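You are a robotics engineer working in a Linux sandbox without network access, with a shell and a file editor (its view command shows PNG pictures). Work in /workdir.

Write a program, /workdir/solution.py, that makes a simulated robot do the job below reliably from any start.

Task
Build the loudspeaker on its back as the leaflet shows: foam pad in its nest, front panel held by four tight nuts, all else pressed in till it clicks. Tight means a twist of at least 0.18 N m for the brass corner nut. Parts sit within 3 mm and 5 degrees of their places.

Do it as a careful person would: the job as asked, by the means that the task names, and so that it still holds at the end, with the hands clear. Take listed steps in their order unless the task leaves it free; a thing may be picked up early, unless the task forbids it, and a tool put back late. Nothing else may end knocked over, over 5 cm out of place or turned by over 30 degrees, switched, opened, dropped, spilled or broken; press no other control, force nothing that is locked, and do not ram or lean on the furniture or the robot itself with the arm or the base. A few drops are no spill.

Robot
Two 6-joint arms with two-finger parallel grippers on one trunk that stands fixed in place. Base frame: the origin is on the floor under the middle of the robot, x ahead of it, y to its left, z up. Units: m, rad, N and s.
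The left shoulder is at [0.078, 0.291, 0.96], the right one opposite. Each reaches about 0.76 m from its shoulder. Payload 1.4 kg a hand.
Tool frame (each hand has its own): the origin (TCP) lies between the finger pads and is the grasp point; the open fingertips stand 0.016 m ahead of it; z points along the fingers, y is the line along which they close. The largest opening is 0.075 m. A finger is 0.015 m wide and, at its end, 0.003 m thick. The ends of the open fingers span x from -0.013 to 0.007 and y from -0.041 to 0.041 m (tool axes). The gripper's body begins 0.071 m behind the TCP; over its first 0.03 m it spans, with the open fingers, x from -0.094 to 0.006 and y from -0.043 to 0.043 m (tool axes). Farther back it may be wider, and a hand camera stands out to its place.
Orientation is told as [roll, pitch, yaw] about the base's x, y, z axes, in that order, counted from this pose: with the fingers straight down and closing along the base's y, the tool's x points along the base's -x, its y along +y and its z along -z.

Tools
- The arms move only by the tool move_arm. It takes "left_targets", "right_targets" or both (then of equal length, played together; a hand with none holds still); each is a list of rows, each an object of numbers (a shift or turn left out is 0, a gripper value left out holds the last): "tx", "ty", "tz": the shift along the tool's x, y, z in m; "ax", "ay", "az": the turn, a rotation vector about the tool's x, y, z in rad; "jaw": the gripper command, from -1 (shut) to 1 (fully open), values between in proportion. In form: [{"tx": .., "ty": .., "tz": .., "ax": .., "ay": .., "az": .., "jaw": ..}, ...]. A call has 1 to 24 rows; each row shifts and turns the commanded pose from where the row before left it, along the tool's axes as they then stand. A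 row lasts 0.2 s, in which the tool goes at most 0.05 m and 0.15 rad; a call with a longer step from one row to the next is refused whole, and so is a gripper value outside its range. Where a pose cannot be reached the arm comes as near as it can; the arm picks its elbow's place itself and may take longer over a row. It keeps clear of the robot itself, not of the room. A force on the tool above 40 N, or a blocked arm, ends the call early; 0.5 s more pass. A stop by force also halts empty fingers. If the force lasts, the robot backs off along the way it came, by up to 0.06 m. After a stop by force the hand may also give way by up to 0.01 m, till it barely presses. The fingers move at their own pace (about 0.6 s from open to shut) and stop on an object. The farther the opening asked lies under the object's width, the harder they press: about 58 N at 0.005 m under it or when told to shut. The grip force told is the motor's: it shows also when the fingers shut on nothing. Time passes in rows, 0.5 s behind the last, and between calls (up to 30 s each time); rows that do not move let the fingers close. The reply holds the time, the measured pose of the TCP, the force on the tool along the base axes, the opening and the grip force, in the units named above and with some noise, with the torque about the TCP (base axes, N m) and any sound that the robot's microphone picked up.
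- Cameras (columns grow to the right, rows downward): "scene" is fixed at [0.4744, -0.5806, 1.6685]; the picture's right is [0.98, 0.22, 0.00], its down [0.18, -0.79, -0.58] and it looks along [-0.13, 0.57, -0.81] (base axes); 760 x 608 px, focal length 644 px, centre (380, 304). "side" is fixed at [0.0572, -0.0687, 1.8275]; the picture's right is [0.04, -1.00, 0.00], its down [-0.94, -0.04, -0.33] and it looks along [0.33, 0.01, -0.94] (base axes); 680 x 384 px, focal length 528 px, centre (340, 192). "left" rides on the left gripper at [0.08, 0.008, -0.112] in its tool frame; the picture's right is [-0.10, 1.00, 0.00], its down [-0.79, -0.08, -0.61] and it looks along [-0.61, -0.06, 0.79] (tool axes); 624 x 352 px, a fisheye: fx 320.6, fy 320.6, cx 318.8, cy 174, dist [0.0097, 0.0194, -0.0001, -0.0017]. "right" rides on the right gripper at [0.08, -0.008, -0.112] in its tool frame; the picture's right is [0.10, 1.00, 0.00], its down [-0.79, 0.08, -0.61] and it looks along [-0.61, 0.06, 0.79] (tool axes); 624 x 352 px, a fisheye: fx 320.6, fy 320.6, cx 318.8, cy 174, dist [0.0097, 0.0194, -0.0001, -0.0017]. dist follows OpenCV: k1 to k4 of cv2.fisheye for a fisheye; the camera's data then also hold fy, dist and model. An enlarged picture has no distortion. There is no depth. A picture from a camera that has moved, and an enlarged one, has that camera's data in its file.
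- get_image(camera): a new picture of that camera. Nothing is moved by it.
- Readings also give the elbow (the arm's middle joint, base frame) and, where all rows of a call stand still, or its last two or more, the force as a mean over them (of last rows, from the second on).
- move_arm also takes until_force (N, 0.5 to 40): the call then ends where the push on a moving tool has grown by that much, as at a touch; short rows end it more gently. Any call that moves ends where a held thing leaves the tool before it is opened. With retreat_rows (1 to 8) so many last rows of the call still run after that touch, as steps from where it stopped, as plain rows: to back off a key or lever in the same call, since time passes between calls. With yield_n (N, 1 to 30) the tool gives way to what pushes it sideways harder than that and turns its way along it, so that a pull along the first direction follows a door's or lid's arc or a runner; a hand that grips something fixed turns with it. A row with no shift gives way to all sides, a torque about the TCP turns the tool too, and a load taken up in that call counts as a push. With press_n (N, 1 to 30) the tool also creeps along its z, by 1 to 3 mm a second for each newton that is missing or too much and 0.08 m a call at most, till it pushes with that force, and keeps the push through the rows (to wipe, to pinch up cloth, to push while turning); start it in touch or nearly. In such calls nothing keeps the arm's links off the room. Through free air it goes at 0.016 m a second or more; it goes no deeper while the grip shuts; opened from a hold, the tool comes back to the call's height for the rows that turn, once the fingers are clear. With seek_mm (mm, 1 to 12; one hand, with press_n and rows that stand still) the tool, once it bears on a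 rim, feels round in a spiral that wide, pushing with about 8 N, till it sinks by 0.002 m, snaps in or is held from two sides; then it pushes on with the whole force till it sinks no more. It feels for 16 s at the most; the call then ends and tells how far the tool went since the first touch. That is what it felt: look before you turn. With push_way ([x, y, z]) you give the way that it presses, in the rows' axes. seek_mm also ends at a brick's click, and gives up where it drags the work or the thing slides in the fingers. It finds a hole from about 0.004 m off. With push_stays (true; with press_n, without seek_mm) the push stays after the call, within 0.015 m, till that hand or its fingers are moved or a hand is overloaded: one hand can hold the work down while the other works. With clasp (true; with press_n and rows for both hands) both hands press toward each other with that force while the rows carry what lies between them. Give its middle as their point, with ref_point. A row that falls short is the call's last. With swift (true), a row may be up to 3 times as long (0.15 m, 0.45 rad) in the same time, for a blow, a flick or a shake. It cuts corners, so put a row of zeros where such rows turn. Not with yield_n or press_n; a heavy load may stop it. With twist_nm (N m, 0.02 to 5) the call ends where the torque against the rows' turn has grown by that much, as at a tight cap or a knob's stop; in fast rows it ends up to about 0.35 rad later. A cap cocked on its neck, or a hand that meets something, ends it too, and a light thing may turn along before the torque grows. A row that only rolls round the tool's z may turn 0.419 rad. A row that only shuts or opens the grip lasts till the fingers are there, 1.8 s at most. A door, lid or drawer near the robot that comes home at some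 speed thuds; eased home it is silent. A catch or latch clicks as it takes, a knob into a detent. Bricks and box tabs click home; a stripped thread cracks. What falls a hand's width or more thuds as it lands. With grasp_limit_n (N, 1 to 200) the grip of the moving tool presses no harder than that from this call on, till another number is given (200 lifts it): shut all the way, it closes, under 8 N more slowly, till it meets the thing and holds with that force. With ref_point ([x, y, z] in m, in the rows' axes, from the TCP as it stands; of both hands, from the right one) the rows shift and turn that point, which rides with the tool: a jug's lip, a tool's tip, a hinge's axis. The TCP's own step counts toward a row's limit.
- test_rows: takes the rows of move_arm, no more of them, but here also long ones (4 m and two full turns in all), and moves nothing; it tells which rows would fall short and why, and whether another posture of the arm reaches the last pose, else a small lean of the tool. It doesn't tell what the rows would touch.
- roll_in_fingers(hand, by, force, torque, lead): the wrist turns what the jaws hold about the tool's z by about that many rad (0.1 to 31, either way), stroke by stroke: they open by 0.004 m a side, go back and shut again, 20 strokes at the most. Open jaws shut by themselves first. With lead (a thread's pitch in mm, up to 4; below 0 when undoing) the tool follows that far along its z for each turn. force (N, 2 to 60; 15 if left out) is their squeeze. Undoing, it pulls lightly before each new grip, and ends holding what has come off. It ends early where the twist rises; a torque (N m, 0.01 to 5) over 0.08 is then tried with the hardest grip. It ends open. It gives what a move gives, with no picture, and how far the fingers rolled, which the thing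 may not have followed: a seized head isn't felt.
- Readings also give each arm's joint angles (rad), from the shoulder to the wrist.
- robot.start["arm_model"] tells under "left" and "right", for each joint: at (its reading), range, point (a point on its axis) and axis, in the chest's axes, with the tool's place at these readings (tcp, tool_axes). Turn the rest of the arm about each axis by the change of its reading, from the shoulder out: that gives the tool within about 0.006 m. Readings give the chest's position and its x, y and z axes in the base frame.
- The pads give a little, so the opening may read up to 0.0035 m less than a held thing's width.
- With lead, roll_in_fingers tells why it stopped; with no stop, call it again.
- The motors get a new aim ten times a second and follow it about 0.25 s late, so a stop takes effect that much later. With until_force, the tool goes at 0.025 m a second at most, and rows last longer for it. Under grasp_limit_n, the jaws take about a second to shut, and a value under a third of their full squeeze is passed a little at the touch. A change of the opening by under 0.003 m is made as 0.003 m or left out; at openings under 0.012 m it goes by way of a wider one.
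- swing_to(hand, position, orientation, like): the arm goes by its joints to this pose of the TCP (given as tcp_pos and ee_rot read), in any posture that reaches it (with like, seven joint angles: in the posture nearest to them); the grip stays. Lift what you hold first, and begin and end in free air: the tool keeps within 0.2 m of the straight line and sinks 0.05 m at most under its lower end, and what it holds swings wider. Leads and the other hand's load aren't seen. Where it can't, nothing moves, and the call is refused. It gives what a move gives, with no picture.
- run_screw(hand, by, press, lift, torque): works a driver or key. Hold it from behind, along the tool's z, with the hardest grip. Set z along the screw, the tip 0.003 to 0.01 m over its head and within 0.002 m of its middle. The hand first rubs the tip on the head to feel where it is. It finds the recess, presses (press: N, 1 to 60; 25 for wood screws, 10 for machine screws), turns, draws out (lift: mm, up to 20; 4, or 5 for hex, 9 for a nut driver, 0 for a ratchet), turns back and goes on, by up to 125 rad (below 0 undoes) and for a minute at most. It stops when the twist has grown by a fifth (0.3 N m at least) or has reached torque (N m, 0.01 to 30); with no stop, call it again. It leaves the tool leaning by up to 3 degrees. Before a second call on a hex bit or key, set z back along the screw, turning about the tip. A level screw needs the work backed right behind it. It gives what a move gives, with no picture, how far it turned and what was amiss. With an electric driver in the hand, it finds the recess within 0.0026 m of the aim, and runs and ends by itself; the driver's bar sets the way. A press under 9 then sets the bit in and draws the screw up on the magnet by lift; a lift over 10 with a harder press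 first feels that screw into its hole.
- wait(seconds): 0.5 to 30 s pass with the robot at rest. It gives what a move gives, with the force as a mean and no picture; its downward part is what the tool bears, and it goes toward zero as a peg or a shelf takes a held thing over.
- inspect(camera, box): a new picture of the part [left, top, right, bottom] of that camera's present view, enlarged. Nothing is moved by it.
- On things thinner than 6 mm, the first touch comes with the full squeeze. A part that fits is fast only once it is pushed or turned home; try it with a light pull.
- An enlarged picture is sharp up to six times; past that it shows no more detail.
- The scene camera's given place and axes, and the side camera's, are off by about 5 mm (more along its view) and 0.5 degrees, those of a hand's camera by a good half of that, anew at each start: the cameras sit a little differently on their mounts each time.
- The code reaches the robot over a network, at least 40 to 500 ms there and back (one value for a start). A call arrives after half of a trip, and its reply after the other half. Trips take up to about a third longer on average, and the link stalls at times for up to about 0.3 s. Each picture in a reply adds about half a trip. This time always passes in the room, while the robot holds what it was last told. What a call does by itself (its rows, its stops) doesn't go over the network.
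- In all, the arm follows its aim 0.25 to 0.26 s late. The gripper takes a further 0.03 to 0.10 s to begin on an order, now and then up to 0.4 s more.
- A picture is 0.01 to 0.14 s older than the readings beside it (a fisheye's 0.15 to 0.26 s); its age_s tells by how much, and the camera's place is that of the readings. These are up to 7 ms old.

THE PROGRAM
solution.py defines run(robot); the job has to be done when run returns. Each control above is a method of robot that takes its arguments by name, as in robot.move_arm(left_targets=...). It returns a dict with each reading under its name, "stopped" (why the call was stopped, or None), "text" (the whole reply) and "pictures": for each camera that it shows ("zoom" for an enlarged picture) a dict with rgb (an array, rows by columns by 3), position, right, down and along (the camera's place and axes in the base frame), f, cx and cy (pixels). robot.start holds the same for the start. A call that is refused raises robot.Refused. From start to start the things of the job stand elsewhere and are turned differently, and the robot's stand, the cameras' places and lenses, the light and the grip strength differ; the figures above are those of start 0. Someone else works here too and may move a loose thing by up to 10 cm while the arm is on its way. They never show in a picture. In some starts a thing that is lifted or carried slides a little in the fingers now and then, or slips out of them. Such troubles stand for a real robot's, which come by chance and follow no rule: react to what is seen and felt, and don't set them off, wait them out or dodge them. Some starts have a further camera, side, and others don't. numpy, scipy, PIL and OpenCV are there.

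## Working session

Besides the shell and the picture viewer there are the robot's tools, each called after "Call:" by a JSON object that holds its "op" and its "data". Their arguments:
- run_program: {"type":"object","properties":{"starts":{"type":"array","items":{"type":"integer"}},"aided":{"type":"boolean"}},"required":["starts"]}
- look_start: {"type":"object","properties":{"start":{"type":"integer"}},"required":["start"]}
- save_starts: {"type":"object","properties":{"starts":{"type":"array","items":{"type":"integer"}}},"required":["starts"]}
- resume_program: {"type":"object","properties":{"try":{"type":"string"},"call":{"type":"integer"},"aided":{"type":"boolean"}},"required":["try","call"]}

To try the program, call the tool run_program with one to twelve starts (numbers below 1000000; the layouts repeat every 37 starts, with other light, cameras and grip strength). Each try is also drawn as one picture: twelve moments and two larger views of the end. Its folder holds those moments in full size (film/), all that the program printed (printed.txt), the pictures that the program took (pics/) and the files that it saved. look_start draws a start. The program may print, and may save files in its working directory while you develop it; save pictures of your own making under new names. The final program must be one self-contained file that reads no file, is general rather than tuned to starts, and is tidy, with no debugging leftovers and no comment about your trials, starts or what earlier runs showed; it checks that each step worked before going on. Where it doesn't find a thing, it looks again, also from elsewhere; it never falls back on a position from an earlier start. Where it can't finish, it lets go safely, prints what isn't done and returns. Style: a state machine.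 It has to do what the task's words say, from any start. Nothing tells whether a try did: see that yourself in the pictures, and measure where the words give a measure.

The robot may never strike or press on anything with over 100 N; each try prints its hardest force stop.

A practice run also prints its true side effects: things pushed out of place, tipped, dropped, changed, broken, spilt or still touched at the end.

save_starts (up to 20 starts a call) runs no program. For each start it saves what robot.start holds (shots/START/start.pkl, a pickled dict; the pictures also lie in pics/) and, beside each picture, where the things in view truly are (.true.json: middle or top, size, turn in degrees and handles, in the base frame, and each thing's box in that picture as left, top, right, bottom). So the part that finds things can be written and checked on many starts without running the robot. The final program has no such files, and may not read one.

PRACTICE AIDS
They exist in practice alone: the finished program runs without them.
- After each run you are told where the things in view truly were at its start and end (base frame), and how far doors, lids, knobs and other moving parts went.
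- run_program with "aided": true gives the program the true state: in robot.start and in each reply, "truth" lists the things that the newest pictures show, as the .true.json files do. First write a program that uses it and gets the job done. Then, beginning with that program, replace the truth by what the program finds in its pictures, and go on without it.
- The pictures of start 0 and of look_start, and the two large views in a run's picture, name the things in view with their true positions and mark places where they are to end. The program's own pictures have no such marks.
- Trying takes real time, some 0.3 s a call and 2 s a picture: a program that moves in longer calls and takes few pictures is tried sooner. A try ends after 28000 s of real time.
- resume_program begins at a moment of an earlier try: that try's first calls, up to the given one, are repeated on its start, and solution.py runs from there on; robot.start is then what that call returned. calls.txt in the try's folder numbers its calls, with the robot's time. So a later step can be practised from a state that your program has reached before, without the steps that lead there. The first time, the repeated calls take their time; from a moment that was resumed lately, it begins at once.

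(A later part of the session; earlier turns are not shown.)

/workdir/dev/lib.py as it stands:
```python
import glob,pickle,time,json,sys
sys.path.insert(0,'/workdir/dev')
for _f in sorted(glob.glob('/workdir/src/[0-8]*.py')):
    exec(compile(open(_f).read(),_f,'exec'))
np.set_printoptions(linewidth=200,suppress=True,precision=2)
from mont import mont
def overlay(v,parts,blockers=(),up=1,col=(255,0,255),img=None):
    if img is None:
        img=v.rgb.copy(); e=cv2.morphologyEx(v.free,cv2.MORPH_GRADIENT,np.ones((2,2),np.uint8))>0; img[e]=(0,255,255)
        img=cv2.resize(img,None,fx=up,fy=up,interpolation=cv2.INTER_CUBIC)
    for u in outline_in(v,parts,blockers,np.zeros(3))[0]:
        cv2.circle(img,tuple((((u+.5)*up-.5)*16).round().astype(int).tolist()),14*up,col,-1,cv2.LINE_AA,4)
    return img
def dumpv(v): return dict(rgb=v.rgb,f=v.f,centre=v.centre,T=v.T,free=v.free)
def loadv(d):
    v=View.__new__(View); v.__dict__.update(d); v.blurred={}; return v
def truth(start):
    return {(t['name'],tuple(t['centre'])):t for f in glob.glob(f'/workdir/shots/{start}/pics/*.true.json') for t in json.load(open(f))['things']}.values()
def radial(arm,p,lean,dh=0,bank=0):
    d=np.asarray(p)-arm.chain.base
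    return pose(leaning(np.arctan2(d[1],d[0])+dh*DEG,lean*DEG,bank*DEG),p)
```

```bash
cd /workdir && cat dev/harness.py && cat solution.py
```

```text
"""dev wrapper: logs, overlays, checkpoints."""
import lib, traceback, os, io, resource
from lib import *
G=type('G',(),{})(); G.calls=0; G.time=0; G.truth=[]; G.n=0; G.b=None; G.f=None; G.notes=[]; G.cab=None; G.depth=0; G.all={}; G.seat=np.eye(4)
def log(*a):
    if G.f is None: G.f=open('log.txt','a')
    print(*a,file=G.f,flush=True)
def mm(v): return '['+' '.join('%.1f'%(x*1000) for x in v)+']'
def hl(T):
    h=np.degrees(np.arctan2(-T[0,1],T[1,1])); f=spin(-h*DEG)[:3,:3]@T[:3,2]; return '%.0f/%.0f/%.0f'%(h,np.degrees(np.arctan2(f[0],-f[2])),np.degrees(np.arcsin(T[2,1])))
def wrapm(cls,name):
    def deco(fn):
        old=getattr(cls,name); setattr(cls,name,lambda *a,**k: fn(old,*a,**k))
    return deco
def save(view,parts,tag,blockers=()):
    G.n+=1; cv2.imwrite('my%03d_%s.jpg'%(G.n,tag),overlay(view,parts,blockers)[...,::-1],[cv2.IMWRITE_JPEG_QUALITY,80])
    pickle.dump(dict(png=cv2.imencode('.jpg',view.rgb,[cv2.IMWRITE_JPEG_QUALITY,97])[1],free=cv2.imencode('.png',view.free)[1],f=view.f,centre=view.centre,T=view.T,things=[(t.kind.name,t.T,t.seated) for t in G.b.scene.things],board=G.b.scene.board,index=G.b.scene.things.index(G.b.thing) if G.b.thing in G.b.scene.things else -1,truth=G.truth),open('v%03d.pkl'%G.n,'wb'))
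    return '#%d'%G.n
LONG={'foam':'pad','crossover':'crossover board'}
def true_of(thing):
    """truth of the thing, relative to the estimate (both relative to the cabinet)"""
    S=G.b.scene; c=[t for t in G.truth if t['name'].endswith(LONG.get(thing.kind.name,thing.kind.name))]
    if not c or G.cab is None: return ''
    off=S.board[:3,3]-np.r_[G.cab0[:2],.7705]
    t=min(c,key=lambda t:np.linalg.norm(t['centre']+off-thing.middle))
    return 'err %s y%.0f t%s'%(mm(t['centre']+off-thing.middle),t['yaw'],t['tilt'])+(' at %s'%mm(np.array(t['centre'])-np.r_[G.cab['centre'][:2],.7705]) if G.state in('CHECK','STANCE','TIGHTEN','PRESS') else '')
@wrapm(Link,'__call__')
def _(old,self,control,**k):
    r=old(self,control,**k); G.calls+=1; G.time=r.get('time',G.time)
    if r.get('pictures') and 'truth' in r:
        G.all.update({(t['name'],tuple(np.round(np.array(t['centre'])*100))):t for t in r['truth']})
        G.truth=r['truth']; G.cab=([t for t in G.truth if 'cabinet' in t['name']] or [G.cab])[0]
    extra=[l for l in r['text'].split('\n') if not l.startswith(('left','right','chest','time'))] if control in('move_arm','swing_to','wait') else []
    extra=[l for l in extra if not l.startswith('stops so far')]
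    if extra: log('      !',G.calls,' | '.join(extra)[:260])
    return r
@wrapm(Arm,'look')
def _(old,self,*a,**k):
    G.view=old(self,*a,**k); return G.view
@wrapm(Arm,'learn_from')
def _(old,self,view,marks):
    T=view.T; ok=old(self,view,marks); log('   cal',self.side,ok,mm(gap(T,view.T))); return ok
@wrapm(Arm,'find_fingers')
def _(old,self,views):
    ok=old(self,views); log('   fingers',self.side,ok,mm(gap(np.eye(4),self.grip_frame))); return ok
@wrapm(Arm,'trim')
def _(old,self,point,goal,*a,**k):
    c=G.calls; e=moved(self.T,point)-goal; old(self,point,goal,*a,**k); log('   trim',hl(self.T),mm(e),'->',mm(moved(self.T,point)-goal),G.calls-c,'calls')
def rel(arm,point): return mm(moved(arm.T,point)-G.seat[:3,3])
@wrapm(Arm,'lower')
def _(old,self,point,depth): old(self,point,depth); log('   lower',rel(self,point))
@wrapm(Arm,'rub')
def _(old,self,point,move,angle,force,drag):
    p=moved(self.T,point); old(self,point,move,angle,force,drag); log('   rub',mm(p+move-G.seat[:3,3]),'d%.1f'%drag,'->',rel(self,point),'Fz',self.force[2])
@wrapm(Arm,'push')
def _(old,self,point,force): old(self,point,force); log('   push',force,rel(self,point),self.force)
@wrapm(Arm,'set_opening')
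def _(old,self,o,**k): old(self,o,**k); log('   jaw %.0f -> %.1f'%(o*1000,self.opening*1000))
@wrapm(Arm,'play')
def _(old,self,*a,**k):
    try: old(self,*a,**k)
    finally:
        if 'swift' in k or k.get('pace')==.6: log('   %s'%('turn %.2f'%k['twist_nm'] if 'twist_nm' in k else 'back' if 'swift' in k else 'tighten'),hl(self.T),rel(self,np.array([0,0,.011])),'w %.1f'%(self.opening*1000),'F',self.force,'Mz %+.3f'%self.torque[2],'lag',mm(self.aim-self.q))
def wrapf(name):
    def deco(fn):
        old=getattr(lib,name); setattr(lib,name,lambda *a,**k: fn(old,*a,**k))
    return deco
@wrapf('fit')
def _(old,*a,**k): G.fit=old(*a,**k); return G.fit
@wrapf('fit_hard')
def _(old,*a,**k): G.fit=old(*a,**k); return G.fit
@wrapf('find_board')
def _(old,*a): r=old(*a); log('   board %.2f'%r[0],None if r[1] is None else (r[1][:3,3]*1000,np.degrees(yaw_of(r[1])))); return r
@wrapf('search')
def _(old,views,scene,kind,*a):
    r=old(views,scene,kind,*a); log('   search',kind.name,len(views),*['%.2f%s'%(s,mm(moved(inv(scene.board)@T,kind.middle))) for T,s in r[:6]]); return r
@wrapf('likeness')
def _(old,*a): G.colour=old(*a); return G.colour
@wrapf('silver_end')
def _(old,*a): r=old(*a); log('   silver %.2f'%r); return r
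@wrapf('track')
def _(old,view,thing,blockers,*a):
    r=old(view,thing,blockers,*a); G.track=r; return r
@wrapf('refine')
def _(old,*a,**k): G.refine=old(*a,**k); return G.refine
def packv(v): return dict(jpg=cv2.imencode('.jpg',v.rgb,[cv2.IMWRITE_JPEG_QUALITY,96,cv2.IMWRITE_JPEG_SAMPLING_FACTOR,cv2.IMWRITE_JPEG_SAMPLING_FACTOR_444])[1],free=cv2.imencode('.png',v.free)[1],f=v.f,centre=v.centre,T=v.T)
@wrapm(Bench,'take_stock')
def _(old,self,views,wanted):
    pickle.dump(dict(views=[packv(v) for v in views],wanted=wanted,board=self.scene.board,things=[(t.kind.name,t.T,t.seated) for t in self.scene.things],truth=list(G.all.values()),cab0=G.cab0),open('stock%04d.pkl'%G.calls,'wb'))
    c=time.process_time(); old(self,views,wanted); log('   stock cpu %.0f'%(time.process_time()-c))
@wrapm(Bench,'note')
def _(old,self,thing,found,view):
    T=thing.T@shift(thing.kind.middle); ok=old(self,thing,found,view); d=gap(T,thing.T@shift(thing.kind.middle))
    log('   see',thing.kind.name,self.arm.side[0],hl(self.arm.T),'%.2f'%found.score,'moved',mm(d[:3]),'%.1fdeg'%np.degrees(np.linalg.norm(d[3:])),'tilt %.0f'%np.degrees(tilt_of(thing.T)),true_of(thing),save(view,[(thing.kind.shape,found.T)],thing.kind.name,self.scene.parts(thing))); return ok
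@wrapm(Bench,'sight_held')
def _(old,self,arm):
    H=arm.H@shift(arm.held.kind.middle); old(self,arm)
    if not arm.held.kind.soft: log('   held %.2f'%G.track.score,mm(gap(H,arm.H@shift(arm.held.kind.middle))),'w %.1f'%(arm.opening*1000),true_of(arm.held),save(G.view,[arm.held.part],'held'))
@wrapm(Bench,'sight_cabinet')
def _(old,self,arm,point,*a):
    T0=self.scene.cabinet.T; parts=[t.part for t in self.scene.assembly]
    try: T=old(self,arm,point,*a)
    except Trouble: log('   cabinet FAILED %.2f'%G.fit.score,save(G.view,parts,'cabfail')); raise
    m=T@inv(T0); log('   cabinet %.2f/%d'%(G.fit.score,G.fit.count),mm(moved(m,point)-point),mm(rotvec(m[:3,:3])),'total',mm(gap(self.scene.board,T)[[0,1,5]]),'true',mm(np.r_[np.array(G.cab['centre'][:2])-G.cab0[:2],G.cab['yaw']*DEG]) if G.cab else '',save(G.view,[(s,m@P) for s,P in parts],'cab',self.scene.parts(*self.scene.assembly))); return T
@wrapm(Bench,'sight_stud')
def _(old,self,arm,seat):
    r=old(self,arm,seat); log('   stud %.2f/%d'%(G.fit.score,G.fit.count),mm((r-seat)[:3,3])); return r
@wrapm(Bench,'sight_landing')
def _(old,self,arm,place):
    off,seen=old(self,arm,place); log('   landed %.2f'%G.refine.score,'off [%.2f %.2f %.1f]'%tuple(off*1000),'tilt %.1f'%np.degrees(tilt_of(G.refine.T)),'Fz',arm.force[2],save(G.view,[(arm.held.kind.shape,G.refine.T)],'landed')); return off,seen
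@wrapm(Arm,'touch_down')
def _(old,self,q,point):
    old(self,q,point); log('   peck',hl(self.T),rel(self,point),'lag',mm(self.aim-self.q))
@wrapm(Builder,'sight_seat')
def _(old,self,arm): G.seat=old(self,arm); return G.seat
@wrapm(Builder,'sight_nut')
def _(old,self,arm):
    seat,h=old(self,arm); G.seat=shift(seat)
    log('   nut %.2f height %.1f'%(G.refine.score,-99 if h is None else h*1000),true_of(self.thing),save(G.view,[(self.thing.kind.shape,G.refine.T)],'nut')); return seat,h
@wrapm(Builder,'stance')
def _(old,self):
    s=old(self); k=self.step.stroke; log('   stroke',k.arm.side,np.degrees(k[2:7]).round(),'drift',mm(k.drift[0]),mm(k.drift[1])); return s
@wrapm(Arm,'haul')
def _(old,self,T,way,force):
    f=old(self,T,way,force); log('   haul %.1f'%force,mm(gap(self.T,T)),'F',self.force); return f
@wrapm(Builder,'work_in')
def _(old,self,seat,*a):
    old(self,seat,*a); log('   in',rel(self.move.arm,self.move.arm.H[:3,3]))
@wrapm(Builder,'plan')
def _(old,self):
    s=old(self); m=self.move
    if s is State.PICK: log('   plan',self.thing.kind.name,m.arm.side,'%.1f'%m.cost,'final' if self.final else 'relay to '+mm((inv(self.scene.board)@m.place.T)[:3,3]),hl(m.pick.T),hl(m.place.T),'G',mm(m.G[:3,3]),'open',mm([m.pick.opening,m.place.opening]))
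    else: log('   plan failed',self.trouble); G.notes.append(self.step.name+':noway')
    return s
class Out(pickle.Pickler):
    def persistent_id(s,o):
        if o is G.b.bench.link: return 'link'
        if o is G.b.bench.fixed: return 'fixed'
        if o is G.b.bench.kinds: return 'kinds'
        if isinstance(o,Kind): return o.name
def checkpoint(state):
    if not os.path.exists('fixed.pkl'): pickle.dump(G.b.bench.fixed,open('fixed.pkl','wb'))
    t,G.b.trouble=G.b.trouble,G.b.trouble if isinstance(G.b.trouble,Trouble) else None
    open('index.txt','a').write('%.3f %s/ck%04d.pkl\n'%(G.time,os.getcwd(),G.calls))
    Out(open('ck%04d.pkl'%G.calls,'wb')).dump(dict(b=G.b,state=state.name,calls=G.calls,time=G.time,clicks=G.b.bench.link.clicks,cab0=G.cab0,cab=G.cab,n=G.n)); G.b.trouble=t
def restore(path,robot):
    link=Link(robot) if robot else None; kinds=make_kinds(); u=pickle.Unpickler(open(path,'rb'))
    known=dict(kinds,link=link,kinds=kinds,fixed=pickle.load(open(os.path.dirname(path)+'/fixed.pkl','rb'))); u.persistent_load=known.get
    d=u.load(); G.b=d['b']; G.calls=d['calls']; G.time=d['time']; G.cab0=d['cab0']; G.cab=d['cab']; G.n=d['n']; G.seat=G.b.seat if G.b.steps and G.b.scene else np.eye(4); G.colour=[0]
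    if link: link.clicks=d['clicks']; link.arms=G.b.bench.arms
    return State[d['state']]
@wrapm(Builder,'enter')
def _(old,self,state):
    if G.stop(self,state): G.stop=lambda *a:False; state=State.FINISH
    G.state=state.name
    if state not in(State.CHOOSE,): log('%s %s c%d t%.0f u%.0f r%.0f'%(state.name,self.step.name if self.steps else '',G.calls,G.time,time.process_time(),time.time()-G.t0))
    checkpoint(state)
    if state is State.SEARCH: G.notes.append(self.step.name+':search')
    try: return old(self,state)
    except Exception as e:
        log('   TROUBLE',repr(e) if isinstance(e,Trouble) else ' / '.join('%s:%d'%(f.name,f.lineno) for f in traceback.extract_tb(e.__traceback__) if 'harness' not in f.filename)+' '+repr(e)); G.notes.append('%s:%s:%s'%(self.step.name if self.steps else '',state.name,type(e).__name__))
        if not isinstance(e,Trouble) or len(G.notes)>G.limit: G.stop=lambda *a:True
        raise
lib.print=log
def main(robot,skip=(),stop=lambda b,s:False,resume=None,limit=6):
    G.stop=stop; G.limit=limit; G.t0=time.time()
    if robot.start['time']>0:
        path=min(((abs(float(l.split()[0])-robot.start['time']),-i,l.split()[1]) for f in glob.glob('/workdir/runs/%s*/index.txt'%resume) for i,l in enumerate(open(f))))[2]
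        state=restore(path,robot); log('RESUMED',path)
    else:
        G.b=Builder(robot); state=State.SURVEY; G.cab=([t for t in robot.start.get('truth',[]) if 'cabinet' in t['name']] or [None])[0]; G.cab0=G.cab and G.cab['centre']; G.colour=[0]
    G.skip=skip
    if skip:
        @wrapm(Builder,'choose')
        def _(old,self):
            while self.steps and (self.step.name in skip or 13-len(self.steps) in skip): self.steps.pop(0)
            return old(self)
    G.b.run(state)
    print('left:',[s.name for s in G.b.steps],'t %.0f cpu %.0f mem %.0f'%(G.time,time.process_time(),resource.getrusage(0).ru_maxrss/1024),*G.notes[:12])
import sys; sys.path.insert(0,'/workdir/dev')
import harness
def run(robot): harness.main(robot,limit=22,stop=lambda b,s:harness.G.time>3800)
```

```bash
cd /workdir && cat -n src/65_bench.py
```

```text
     1	
     2	
     3	# ---------------------------------------------------------------- getting about and looking
     4	
     5	PARKED = np.array([0.22, 0.52, 1.03])
     6	# Where the left hand looks over the board from: mm from the board's middle, then heading, lean and bank in degrees.
     7	OUTLOOKS = [(-60, 60, 200, -20, 5, 0), (0, 20, 150, 0, 25, 0), (-20, -40, 160, 10, 20, 10), (-130, 90, 140, 0, 10, 0),
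     8	            (10, 120, 150, -50, 30, 10), (-70, 170, 170, -60, 0, 0), (-70, 200, 160, -120, -12, 0),
     9	            (-20, 270, 150, -75, 15, -15), (-110, 290, 190, 10, -10, 0), (-60, 400, 170, 20, -10, 0)]
    10	SEARCH_ORDER = ("panel", "woofer", "ring", "foam", "crossover", "tweeter", "tube", "capacitor", "nut")
    11	SEEN = 0.3
    12	
    13	
    14	class Bench:
    15	    """Both arms, and what they know of the table."""
    16	
    17	    def __init__(self, robot):
    18	        self.link, self.kinds = Link(robot), make_kinds()
    19	        self.arms = [Arm(self.link, side) for side in ("left", "right")]
    20	        self.fixed = {name: self.fixed_view(picture) for name, picture in robot.start["pictures"].items()
    21	                      if name not in ("left", "right")}
    22	        self.scene, self.reviewed, self.arm, self.goal, self.mirages = None, None, self.arms[0], np.eye(4), []
    23	
    24	    def go(self, arm, T, opening=None):
    25	        """Takes a hand, with what it holds, to a pose by a free way."""
    26	        self.arm, self.goal, goal = arm, T, arm.joints(T)
    27	        if arm.calibration.rough_joints(T)[1] < 0:
    28	            raise OutOfReach("a pose is out of the arm's reach")
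    29	        points = hand_points(max(arm.opening, opening or 0))
    30	        if arm.held:
    31	            points = np.vstack([points, moved(arm.H, arm.held.kind.skin)])
    32	        up, across, down = route(arm, self.scene.relief(arm.held), goal, points) if self.scene else ([], [goal], [])
    33	        if up:
    34	            arm.follow(up, rest=0)
    35	        if arm.adrift:
    36	            arm.anchor()
    37	        arm.follow(across, rest=0 if down else 2, opening=opening)
    38	        if down:
    39	            arm.follow(down)
    40	
    41	    def park(self, *arms):
    42	        for arm in arms:
    43	            place = PARKED * [1, arm.sign, 1]
    44	            T = pose(leaning(np.arctan2(*(place - arm.chain.base)[1::-1]), 5 * DEG), place)
    45	            if np.abs(arm.joints(T) - arm.q).max() > 0.15:
    46	                self.go(arm, T)
    47	
    48	    def travel(self, arm, T, opening=None):
    49	        self.park(*(other for other in self.arms if other is not arm))
    50	        self.go(arm, T, opening)
    51	
    52	    def fixed_view(self, picture):
    53	        view = View(picture)
    54	        view.cover([hull for arm in self.arms for hull in arm.hulls()] + [hull for hull, _ in trunk_shape().hulls()])
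    55	        return view
    56	
    57	    def find_board(self):
    58	        """Finds the board with the fixed cameras or, failing that, with those of the hands."""
    59	        self.scene = None
    60	        self.park(*self.arms)
    61	        views = [self.fixed_view(self.link("get_image", camera=name)["pictures"][name]) for name in self.fixed]
    62	        score, board = find_board(views + list(self.fixed.values()), self.kinds, 0.007)
    63	        for arm in self.arms:
    64	            if score < 0.6:
    65	                self.travel(arm, pose(leaning(-0.3 * arm.sign, 0), (0.38, 0.1 * arm.sign, 1.04)))
    66	                score, board = max((score, board), find_board([arm.look("wide")], self.kinds, 0.05), key=lambda x: x[0])
    67	        if score < 0.4:
    68	            raise Trouble("the work board is not to be seen")
    69	        self.scene, self.reviewed = Scene(self.kinds, board), board
    70	
    71	    def outlooks(self, arm):
    72	        """Takes a hand over its half of the board, and yields a picture from each place."""
    73	        relief = self.scene.relief()
    74	        changes = grid((0, -30, 30, -60, 60), (0, 10, -10, 20), (0, 30))
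    75	        for x, y, z, heading, lean, bank in OUTLOOKS:
    76	            places = (np.array([x, y * arm.sign, z]) + changes * [1, 0, 1]) * MM
    77	            poses = self.scene.board @ pose(leaning(heading * arm.sign * DEG, (lean + changes[:, 1]) * DEG,
    78	                                                    bank * arm.sign * DEG), places)
    79	            cost = awkwardness(arm, relief, poses, MAX_OPENING, 0.02) + np.abs(changes) @ (0.03, 0.1, 0.03)
    80	            if np.isfinite(cost.min()):
    81	                try:
    82	                    self.travel(arm, poses[cost.argmin()], MAX_OPENING)
    83	                except OutOfReach:
    84	                    arm.barred.append(self.goal)
    85	                else:
    86	                    yield arm.look("wide")
    87	
    88	    def calibrate(self):
    89	        """Learns where each hand truly is by the board and the cabinet, and returns the pictures taken for it."""
    90	        views, landmarks = [], self.scene.parts()
    91	        for arm in self.arms:
    92	            arm.calibration, arm.grip_frame, arm.finger_doubt = Calibration(arm.chain), np.eye(4), 6.0
    93	            taken = [(view, arm.learn_from(view, landmarks)) for view in self.outlooks(arm)]
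    94	            if sum(good for _, good in taken) < 4:
    95	                raise Trouble(f"the {arm.side} camera does not make out the cabinet")
    96	            arm.find_fingers([view for view, _ in taken[:5]])
    97	            views += [view for view, _ in taken]
    98	        self.scene.trunk = trunk_shape(), shift(np.mean([arm.calibration.ends()[0][:3, 3] for arm in self.arms], 0))
    99	        return views
   100	
   101	    def tiles(self):
   102	        """Enlarged pictures of the table from those fixed cameras that show the cabinet."""
   103	        self.park(*self.arms)
   104	        views, board = [], self.scene.board
   105	        for name, whole in self.fixed.items():
   106	            tiles = []
   107	            for y in (-0.28, 0, 0.28):
   108	                pixels = whole.project(moved(board, [0, y, 0]) + 0.21 * around(16))
   109	                box = np.clip([pixels.min(0), pixels.max(0)], 0, whole.free.shape[::-1]).round().astype(int)
   110	                if np.diff(box, axis=0).min() > 40:
   111	                    tiles.append(self.fixed_view(self.link("inspect", camera=name, box=box.ravel().tolist())["pictures"]["zoom"]))
   112	            found = fit(tiles, self.scene.parts(), board[:3, 3], spreads(np.eye(3) * 0.01, np.eye(3) * 0.01))
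   113	            for tile in tiles if found.score > 0.5 else ():
   114	                tile.T, tile.blurred = inv(found.move) @ tile.T, {}
   115	                views.append(tile)
   116	        return views
   117	
   118	    def views_round(self, point):
   119	        """Pictures of the surroundings of a point from above, one from each side."""
   120	        views = []
   121	        for side in (Y, -Y):
   122	            with suppress(NoWay):
   123	                arm, T = viewpoint(self.scene, self.arms, point, 2.0, unit(Z + 0.4 * side))
   124	                self.travel(arm, T, MAX_OPENING)
   125	                views.append(arm.look("wide", at=point))
   126	        return views
   127	
   128	    def has_gone(self, thing, views):
   129	        """Whether the views show the place of a part without the part."""
   130	        others = self.scene.parts(thing)
   131	        chosen = best_views(views, self.scene.under(thing.middle, thing.kind), others, 3)
   132	        return bool(chosen) and refine(chosen, thing.kind, thing.T, others, 0.002).score < 0.4
   133	
   134	    def take_stock(self, views, wanted):
   135	        """Looks for those of the wanted parts that the scene lacks, or that have gone from their places."""
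   136	        scene = self.scene
   137	        gone = [thing for thing in scene.things if not thing.seated and self.has_gone(thing, views)]
   138	        scene.things = [thing for thing in scene.things if thing not in gone]
   139	        for name in SEARCH_ORDER:
   140	            kind, missing = self.kinds[name], wanted.count(name) - len(scene.loose(name))
   141	            if missing > 0:
   142	                found = [sighting for sighting in search(views, scene, kind, missing, scene.things) if not any(
   143	                    other is kind and np.linalg.norm(moved(sighting.T, kind.middle) - place) < 0.01
   144	                    for other, place in self.mirages)]
   145	                known = [thing for thing in gone if thing.kind is kind]
   146	                for T, _ in distinct(kind, found + [Sighting(thing.T, 0.4) for thing in known])[:missing]:
   147	                    scene.add(next((thing for thing in known if thing.T is T), Thing(kind, T)))
   148	
   149	    def face(self, thing, facing=None):
   150	        """Brings a camera close to a part, and returns that arm."""
   151	        arm, T = viewpoint(self.scene, self.arms, thing.middle, np.clip(thing.kind.size / 0.045, 1, 1.5), facing)
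   152	        self.travel(arm, T, MAX_OPENING)
   153	        return arm
   154	
   155	    def examine(self, thing, facing=None):
   156	        """Finds the pose of a loose part from close by; tells whether the part is there."""
   157	        scene, kind = self.scene, thing.kind
   158	        try:
   159	            view, others = self.face(thing, facing).look(kind.zoom, at=thing.middle), scene.parts(thing)
   160	        except NoWay:
   161	            return False
   162	        found = refine([view], kind, thing.T, others, 0.003)
   163	        if found.score < 0.6 or thing is not scene.panel:
   164	            spot = scene.under(thing.middle, kind)
   165	            heights = scene.relief(thing).height(spot + grid(*[np.linspace(-1, 1, 9) * (kind.size + 0.004)] * 2))
   166	            tilts = (False,) if np.abs(heights - spot[2]).max() < 0.002 else (False, True)
   167	            anew = locate([view], scene, kind, spot, others, tilts=tilts)
   168	            found = anew if anew.score > found.score - 0.03 else found
   169	        return self.note(thing, found, view)
   170	
   171	    def note(self, thing, found, view):
   172	        """Takes over a sighting of a part, if it is credible."""
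   173	        kind, others, blue = thing.kind, self.scene.parts(thing), thing.kind.name == "capacitor"
   174	        if (found.score <= SEEN or self.scene.in_wood(moved(found.T, kind.middle), kind)
   175	                or blue and not shows_blue(view, kind, found.T, others)):
   176	            return False
   177	        thing.update(found.T)
   178	        if blue:
   179	            thing.up += silver_end(view, thing, others)
   180	        return True
   181	
   182	    def sight_resting(self, arm, thing, lift=0.0005, tilt=0.008, perhaps=None):
   183	        """Corrects the pose of a part from where the hand is, also trying another pose; tells whether the part is there."""
   184	        view, guesses = arm.look(thing.kind.zoom, at=thing.middle), [thing] + [Thing(thing.kind, perhaps)] * (perhaps is not None)
   185	        found = [track(view, guess, self.scene.parts(thing), guess.middle, np.diag([0.001, 0.001, lift]),
   186	                       np.diag([tilt, tilt, min(0.0012 / thing.kind.reach, 0.05)])) for guess in guesses]
   187	        return self.note(thing, max(found, key=lambda sighting: sighting.score), view)
   188	
   189	    def sight_held(self, arm):
   190	        """Corrects the pose of the part in the fingers, where it may have slid."""
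   191	        thing, T = arm.held, arm.T
   192	        thing.T = T @ arm.H
   193	        if thing.kind.soft:
   194	            return
   195	        shifts = np.array([0.0003 * unit(np.cross(Z, T[:3, 1])), 0.0005 * T[:3, 1], 0.001 * Z])
   196	        found = track(arm.look(thing.kind.zoom, at=thing.middle), thing, self.scene.parts(thing), T[:3, 3], shifts,
   197	                      (T[:3, :3] * [0.01, 0.03, 0.01]).T)
   198	        if found.score > 0.2:
   199	            thing.update(found.T)
   200	            arm.H = inv(T) @ thing.T
   201	
   202	    def sight_stud(self, arm, seat):
   203	        """The seat of a nut, moved to where its stud stands in the panel's wider hole."""
   204	        view = arm.look("normal", at=moved(self.scene.cabinet.T, seat[:3, 3]))
   205	        T = self.sight_cabinet(arm, moved(self.scene.cabinet.T, seat[:3, 3]), view)
   206	        found = fit([view], [(stud_shape(), T @ seat)], moved(T, seat[:3, 3]), spreads(np.eye(3)[:2] * 0.0007), [arm.held.part])
   207	        return inv(T) @ found.move @ T @ seat if found.score > 0.35 else seat
   208	
   209	    def sight_landing(self, arm, place):
   210	        """How far from a place in the cabinet the held part has come down, and whether it was made out.
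   211	
   212	        One picture tells the height roughly and, if the part has come down at the place's height, the rest exactly.
   213	        """
   214	        thing, point = arm.held, moved(self.scene.cabinet.T, place)
   215	        thing.T, view = arm.T @ arm.H, arm.look("normal", at=point)
   216	        point, sight = moved(self.sight_cabinet(arm, point, view), place), thing.middle - view.eye
   217	        height = thing.T[2, 3] - point[2]
   218	        T = shift(-sight * height * sight[2] / (sight[2] ** 2 + (2 * thing.kind.size) ** 2)) @ thing.T
   219	        found = refine([view], thing.kind, T, self.scene.parts(thing), 0.001, 1e-5, 0.02)
   220	        return np.r_[((found.T if found.score > 0.2 else T)[:3, 3] - point)[:2], height], found.score > 0.25
   221	
   222	    def review_cabinet(self):
   223	        """Looks at the cabinet from an easy posture if it seems to have moved, for a stretched arm misjudges its place."""
   224	        if np.linalg.norm((self.scene.cabinet.T - self.reviewed)[:3, 3]) > 0.006:
   225	            point = moved(self.scene.cabinet.T, np.array([-60, 0, RIM]) * MM)
   226	            arm, T = viewpoint(self.scene, self.arms, point, 1.5)
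   227	            self.travel(arm, T, MAX_OPENING)
   228	            self.reviewed = self.sight_cabinet(arm, point, arm.look("wide", at=point), 0.025)
   229	
   230	    def sight_cabinet(self, arm, point, view=None, spread=0.01):
   231	        """Finds the cabinet anew round a point of it, and returns its pose as this arm sees it."""
   232	        scene, view = self.scene, view or arm.look("wide" if arm.held is self.scene.panel else "normal", at=point)
   233	        parts, others = [thing.part for thing in scene.assembly], scene.parts(*scene.assembly)
   234	        found = fit([view], parts, point, spreads(np.diag([0.002, 0.002, 0.001]), np.diag([0.004, 0.004, 0.01])), others)
   235	        if found.score < 0.55:
   236	            twists = spreads(np.diag([spread, spread, 0.002]), np.diag([0.005, 0.005, 5 * spread]))
   237	            wider = fit_hard([view], parts, point, twists, others, 0.55, round(spread / MM))
   238	            found = wider if wider.score > found.score + 0.05 else found
   239	        if found.score < 0.35:
   240	            self.reviewed = np.eye(4)
   241	            raise Trouble("the cabinet is not where it was")
   242	        T = found.move @ scene.cabinet.T
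   243	        scene.move_assembly(T)
   244	        return T
```

```bash
cd /workdir && sed -n 1,270p src/70_builder.py
```

```text
# ---------------------------------------------------------------- the state machine

State = Enum("State", "SURVEY CHOOSE SLIDE SEARCH LOOK PLAN PICK SET_DOWN INSERT CHECK PRESS STANCE SCREW TIGHTEN "
                      "RECOVER FINISH DONE")
MAX_TROUBLES, MAX_STATES = 14, 200
PRESS_FORCES = (4, 9, 15, 21, 27, 32)
RUNNING_GRIP, SEATING_TWIST, TIGHT_TWIST = 14, 0.15, 0.42
BRINK = 0.125
FREE_THREAD, PITCH, NUT_STIFFNESS = 0.006, 0.001, 2.5


class Step:
    """A step of the leaflet, and how it has gone so far."""

    def __init__(self, name, seat):
        self.name, self.seat = name, shift(np.array(seat) * MM)
        self.troubles = self.states = self.slides = self.searches = self.presses = self.deliveries = 0
        self.strokes = self.false_stops = 0
        self.clicks, self.last_seen, self.stroke, self.unconfirmed = None, None, None, False


class Builder:
    """Each state is a method that does one thing, checks it and returns the next state."""

    def __init__(self, robot):
        self.bench, self.steps = Bench(robot), [Step(*step) for step in LEAFLET]
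        self.thing = self.move = self.trouble = None
        self.final = self.aside = self.surveyed = False
        self.state, self.rescues = None, 0

    @property
    def scene(self):
        return self.bench.scene

    @property
    def step(self):
        return self.steps[0]

    @property
    def seat(self):
        return self.scene.cabinet.T @ self.step.seat

    @property
    def height(self):
        """How far the part is above its seat."""
        return (self.thing.T - self.seat)[2, 3]

    @property
    def off_axis(self):
        return np.linalg.norm((self.thing.middle - self.seat[:3, 3])[:2])

    @property
    def clicked(self):
        return self.thing.kind.clicks and self.step.clicks is not None and self.bench.link.clicks > self.step.clicks

    def run(self, state=State.SURVEY):
        while state is not State.DONE:
            try:
                state = self.enter(state)
            except Exception as trouble:
                self.trouble, state = trouble, State.RECOVER
                self.step.troubles += 1

    def enter(self, state):
        if self.steps:
            self.step.states += 1
            if self.step.states > MAX_STATES or self.step.troubles > MAX_TROUBLES:
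                state = State.FINISH
        if state is not State.RECOVER:
            self.state = state
        return getattr(self, state.name.lower())()

    def survey(self):
        """Finds the board, learns where the hands truly are, and finds the parts."""
        self.bench.find_board()
        views = self.bench.calibrate()
        self.bench.take_stock(views + self.bench.tiles(), [step.name for step in self.steps])
        self.surveyed = True
        return State.CHOOSE

    def choose(self):
        """Takes up the leaflet's next step with the handiest part for it; first stands up a tube that could roll off."""
        if not self.steps:
            return State.FINISH
        for thing in self.scene.loose("tube"):
            if self.rescues < 3 and thing.T[2, 2] < 0.9 and (thing.middle - self.scene.board[:3, 3])[0] < -BRINK:
                self.rescues += 1
                return self.put_aside(thing)
        if self.step.slides < 3 and np.linalg.norm(self.slide_wanted()) > 0.03:
            blockers = in_the_way(self.scene, self.slide_wanted())
            if not blockers:
                return State.SLIDE
            if self.step.name in ("nut", "woofer"):
                self.step.slides += 1
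                return self.put_aside(blockers[0])
        things = self.scene.loose(self.step.name)
        if not things:
            return State.SEARCH
        self.thing = min(things, key=lambda thing: thing.failures + np.linalg.norm(thing.middle - self.seat[:3, 3]))
        self.aside = False
        return State.LOOK

    def put_aside(self, thing):
        self.thing, self.aside = thing, True
        return State.LOOK

    def slide_wanted(self):
        """The cabinet is drawn near for the fine work, and goes back while a finger still fits into the woofer's hole."""
        goal = self.scene.board[:3, 3] if self.step.name == "woofer" else berth(self.scene, self.bench.arms)
        along = self.scene.cabinet.T[:3, 0] * (self.step.name != "ring")
        return along * (along @ (goal - self.scene.cabinet.T[:3, 3]))

    def slide(self):
        """Sets the fingers astride the cabinet's near end and drags it along."""
        bench, scene, move, planned = self.bench, self.scene, self.slide_wanted(), self.scene.cabinet.T
        self.step.slides += 1
        arm, stand, slack = plan_slide(scene, bench.arms, move)
        bench.travel(arm, shift(0, 0, PICK_LIFT) @ stand.T, stand.opening)
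        T = bench.sight_cabinet(arm, stand.T[:3, 3]) @ inv(planned) @ stand.T
        arm.arrive(T)
        start, way, end, force = scene.cabinet.T, unit(move), slack + np.linalg.norm(move), 2.0
        for length in np.r_[np.arange(slack, end, 0.008), end, end]:
            force = arm.haul(shift(length * way) @ T, way, force)
            gone = way * max((arm.T - T)[:3, 3] @ way - slack, 0)
            scene.move_assembly(shift(gone) @ start)
        arm.relax()
        arm.glide(shift(gone) @ T, pace=0.3)
        arm.rise(PICK_LIFT)
        bench.sight_cabinet(arm, arm.T[:3, 3])
        return State.CHOOSE

    def search(self):
        """Looks what has gone where: round the place of the last trouble, and next time all over the table."""
        bench, step = self.bench, self.step
        step.searches += 1
        if step.last_seen is not None and step.searches % 3:
            views = bench.views_round(step.last_seen)
        else:
            views = [view for arm in bench.arms for view in bench.outlooks(arm)]
            step.troubles += 2
            if step.searches > 4:
                bench.mirages.clear()
        step.last_seen = None
        bench.take_stock(views + bench.tiles(), [step.name for step in self.steps])
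        return State.CHOOSE

    def look(self):
        """Finds how the part lies; of the capacitor also which end is the silver one."""
        bench, thing = self.bench, self.thing
        bench.review_cabinet()
        if thing.misses > 2 or not (bench.examine(thing) or bench.examine(thing, unit(Z + np.cross(Z, bench.arm.T[:3, 0])))):
            self.scene.things.remove(thing)
            bench.mirages.append((thing.kind, thing.middle))
            self.step.last_seen = thing.middle
            return State.SEARCH
        if thing.kind.name == "capacitor":
            near = thing.T[:3, 2] * np.sign(thing.T[:3, 2] @ (bench.arm.chain.base - thing.middle))
            for end in (near, -near):
                if abs(thing.up) < 0.7:
                    bench.examine(thing, unit(end + 0.5 * Z))
        on_stud = thing.kind.name == self.step.name == "nut" and self.off_axis < 0.004 and self.height < FREE_THREAD + 0.003
        return State.STANCE if on_stud and self.scene.panel.seated else State.PLAN

    def plan(self):
        """Plans the part's next move. If there is none, another part is tried, or a neighbour is put aside."""
        thing = self.thing
        self.step.deliveries, self.step.presses, self.step.clicks = 0, 0, None
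        if thing.up < 0:
            thing.flip()
        try:
            self.move, self.final = plan_move(self.scene, self.bench.arms, thing, None if self.aside else self.seat)
        except NoWay as trouble:
            thing.failures += 1
            self.trouble, self.step.troubles = trouble, self.step.troubles + 1
            near = [other for other in self.scene.things if not other.seated and other.failures < thing.failures
                    and other is not self.scene.panel and np.linalg.norm(other.middle - thing.middle) < other.kind.reach + 0.07]
            if self.aside or not near or any(other.failures < thing.failures for other in self.scene.loose(self.step.name)):
                return State.CHOOSE
            return self.put_aside(min(near, key=lambda other: np.linalg.norm(other.middle - thing.middle)))
        return State.PICK

    def pick(self):
        """Looks once more from just above the part, grips it and lifts it."""
        bench, thing, move, planned = self.bench, self.thing, self.move, self.thing.T
        arm, kind = move.arm, thing.kind
        bench.travel(arm, shift(0, 0, PICK_LIFT) @ move.pick.T, move.pick.opening)
        self.step.unconfirmed = not bench.sight_resting(arm, thing) and not self.step.unconfirmed
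        T = bench.goal = thing.T @ inv(planned) @ move.pick.T
        change = gap(move.pick.T, T)
        if self.step.unconfirmed:
            thing.misses += 1
            return State.LOOK
        if np.linalg.norm(change[:3]) > 0.005 or np.linalg.norm(change[3:]) > 10 * DEG or thing.up < 0:
            return State.PLAN
        arm.glide(shift(0, 0, 0.012) @ T)
        arm.arrive(T)
        arm.trim(np.zeros(3), T[:3, 3], 0.0012, tries=3)
        arm.set_opening(0, grasp_limit_n=kind.grip)
        if not move.width - (0.022 if kind.soft else 0.005) < arm.opening < move.width + 0.007:
            thing.misses += 1
            raise Lost(f"the fingers missed the {kind.name}")
        thing.T = pinched(thing, move.G, arm.T)
        if not kind.soft:
            bench.sight_resting(arm, thing, tilt=0.02)
        arm.held, arm.H, arm.calibration.load = thing, inv(arm.T) @ thing.T, kind.weight
        arm.rise(PICK_LIFT)
        self.check_hold()
        return State.INSERT if self.final else State.SET_DOWN

    def check_hold(self):
        if self.move.arm.opening < 0.5 * self.move.width:
            raise Trouble(f"the {self.thing.kind.name} has slipped out of the fingers")

    def hand_for(self, T):
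        """The hand's pose, as near as may be to the planned one, that puts the held part at T."""
        kind, H, planned = self.thing.kind, self.move.arm.H, self.move.place.T
        if kind.turns:
            return min(T @ kind.spins() @ inv(H), key=lambda hand: np.linalg.norm(gap(hand, planned)[3:]))
        R = swing((planned @ H)[:3, 2], T[:3, 2]) @ planned[:3, :3]
        return pose(R, moved(T, kind.middle) - R @ moved(H, kind.middle))

    def let_go(self):
        arm = self.move.arm
        arm.calibration.load = 0.0
        arm.relax()
        self.thing.T, arm.held = arm.T @ arm.H, None
        arm.set_opening(self.move.place.opening, grasp_limit_n=200)
        arm.rise(0.03)

    def set_down(self):
        """Puts the part down, to take it anew or to have it out of the way."""
        arm, kind, place = self.move.arm, self.thing.kind, self.move.place.T @ inv(self.move.G)
        self.bench.travel(arm, shift(0, 0, 0.02) @ self.hand_for(place))
        self.check_hold()
        self.bench.sight_held(arm)
        arm.glide(shift(0, 0, 0.005) @ self.hand_for(place))
        arm.glide(shift(0, 0, -0.002) @ self.hand_for(place), pace=0.15, free=False)
        for _ in range(2):
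            height = (moved(arm.T @ arm.H, kind.middle) - moved(place, kind.middle))[2]
            if height > 0.0015:
                arm.lower(arm.H[:3, 3], height + 0.001)
        if height > 0.004:
            arm.barred.append(self.bench.goal)
        self.let_go()
        self.thing.T = shift(0, 0, (moved(place, kind.middle) - self.thing.middle)[2]) @ self.thing.T
        return State.CHOOSE if self.aside else State.LOOK

    def insert(self):
        """Lines the held part up with its seat by sight, works it in and presses it home."""
        bench, step, kind, arm = self.bench, self.step, self.thing.kind, self.move.arm
        step.deliveries += 1
        bench.travel(arm, self.hand_for(shift(0, 0, kind.entry + kind.hover) @ self.seat))
        self.check_hold()
        seat = self.sight_seat(arm)
        if kind.name == "nut":
            step.seat = bench.sight_stud(arm, step.seat)
        arm.glide(self.hand_for(shift(0, 0, kind.entry + 0.004) @ seat), pace=0.3)
        seat, step.clicks = self.sight_seat(arm), bench.link.clicks
        (self.peck_in if kind.reach < 0.02 else self.rub_in)(arm, seat)
        if kind.name != "nut":
            self.send_home(arm, seat)
        self.let_go()
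        return State.STANCE if kind.name == "nut" else State.CHECK

    def rub_in(self, arm, seat):
        """Sets a large part down on the rim of its seat, and rubs it in."""
        kind, tip = self.thing.kind, arm.H[:3, 3]
        arm.trim(tip, seat[:3, 3] + kind.entry * Z, 0.0005, self.hand_for(seat)[:3, :3] if kind.turns else None, (0.002, 0.006))
```

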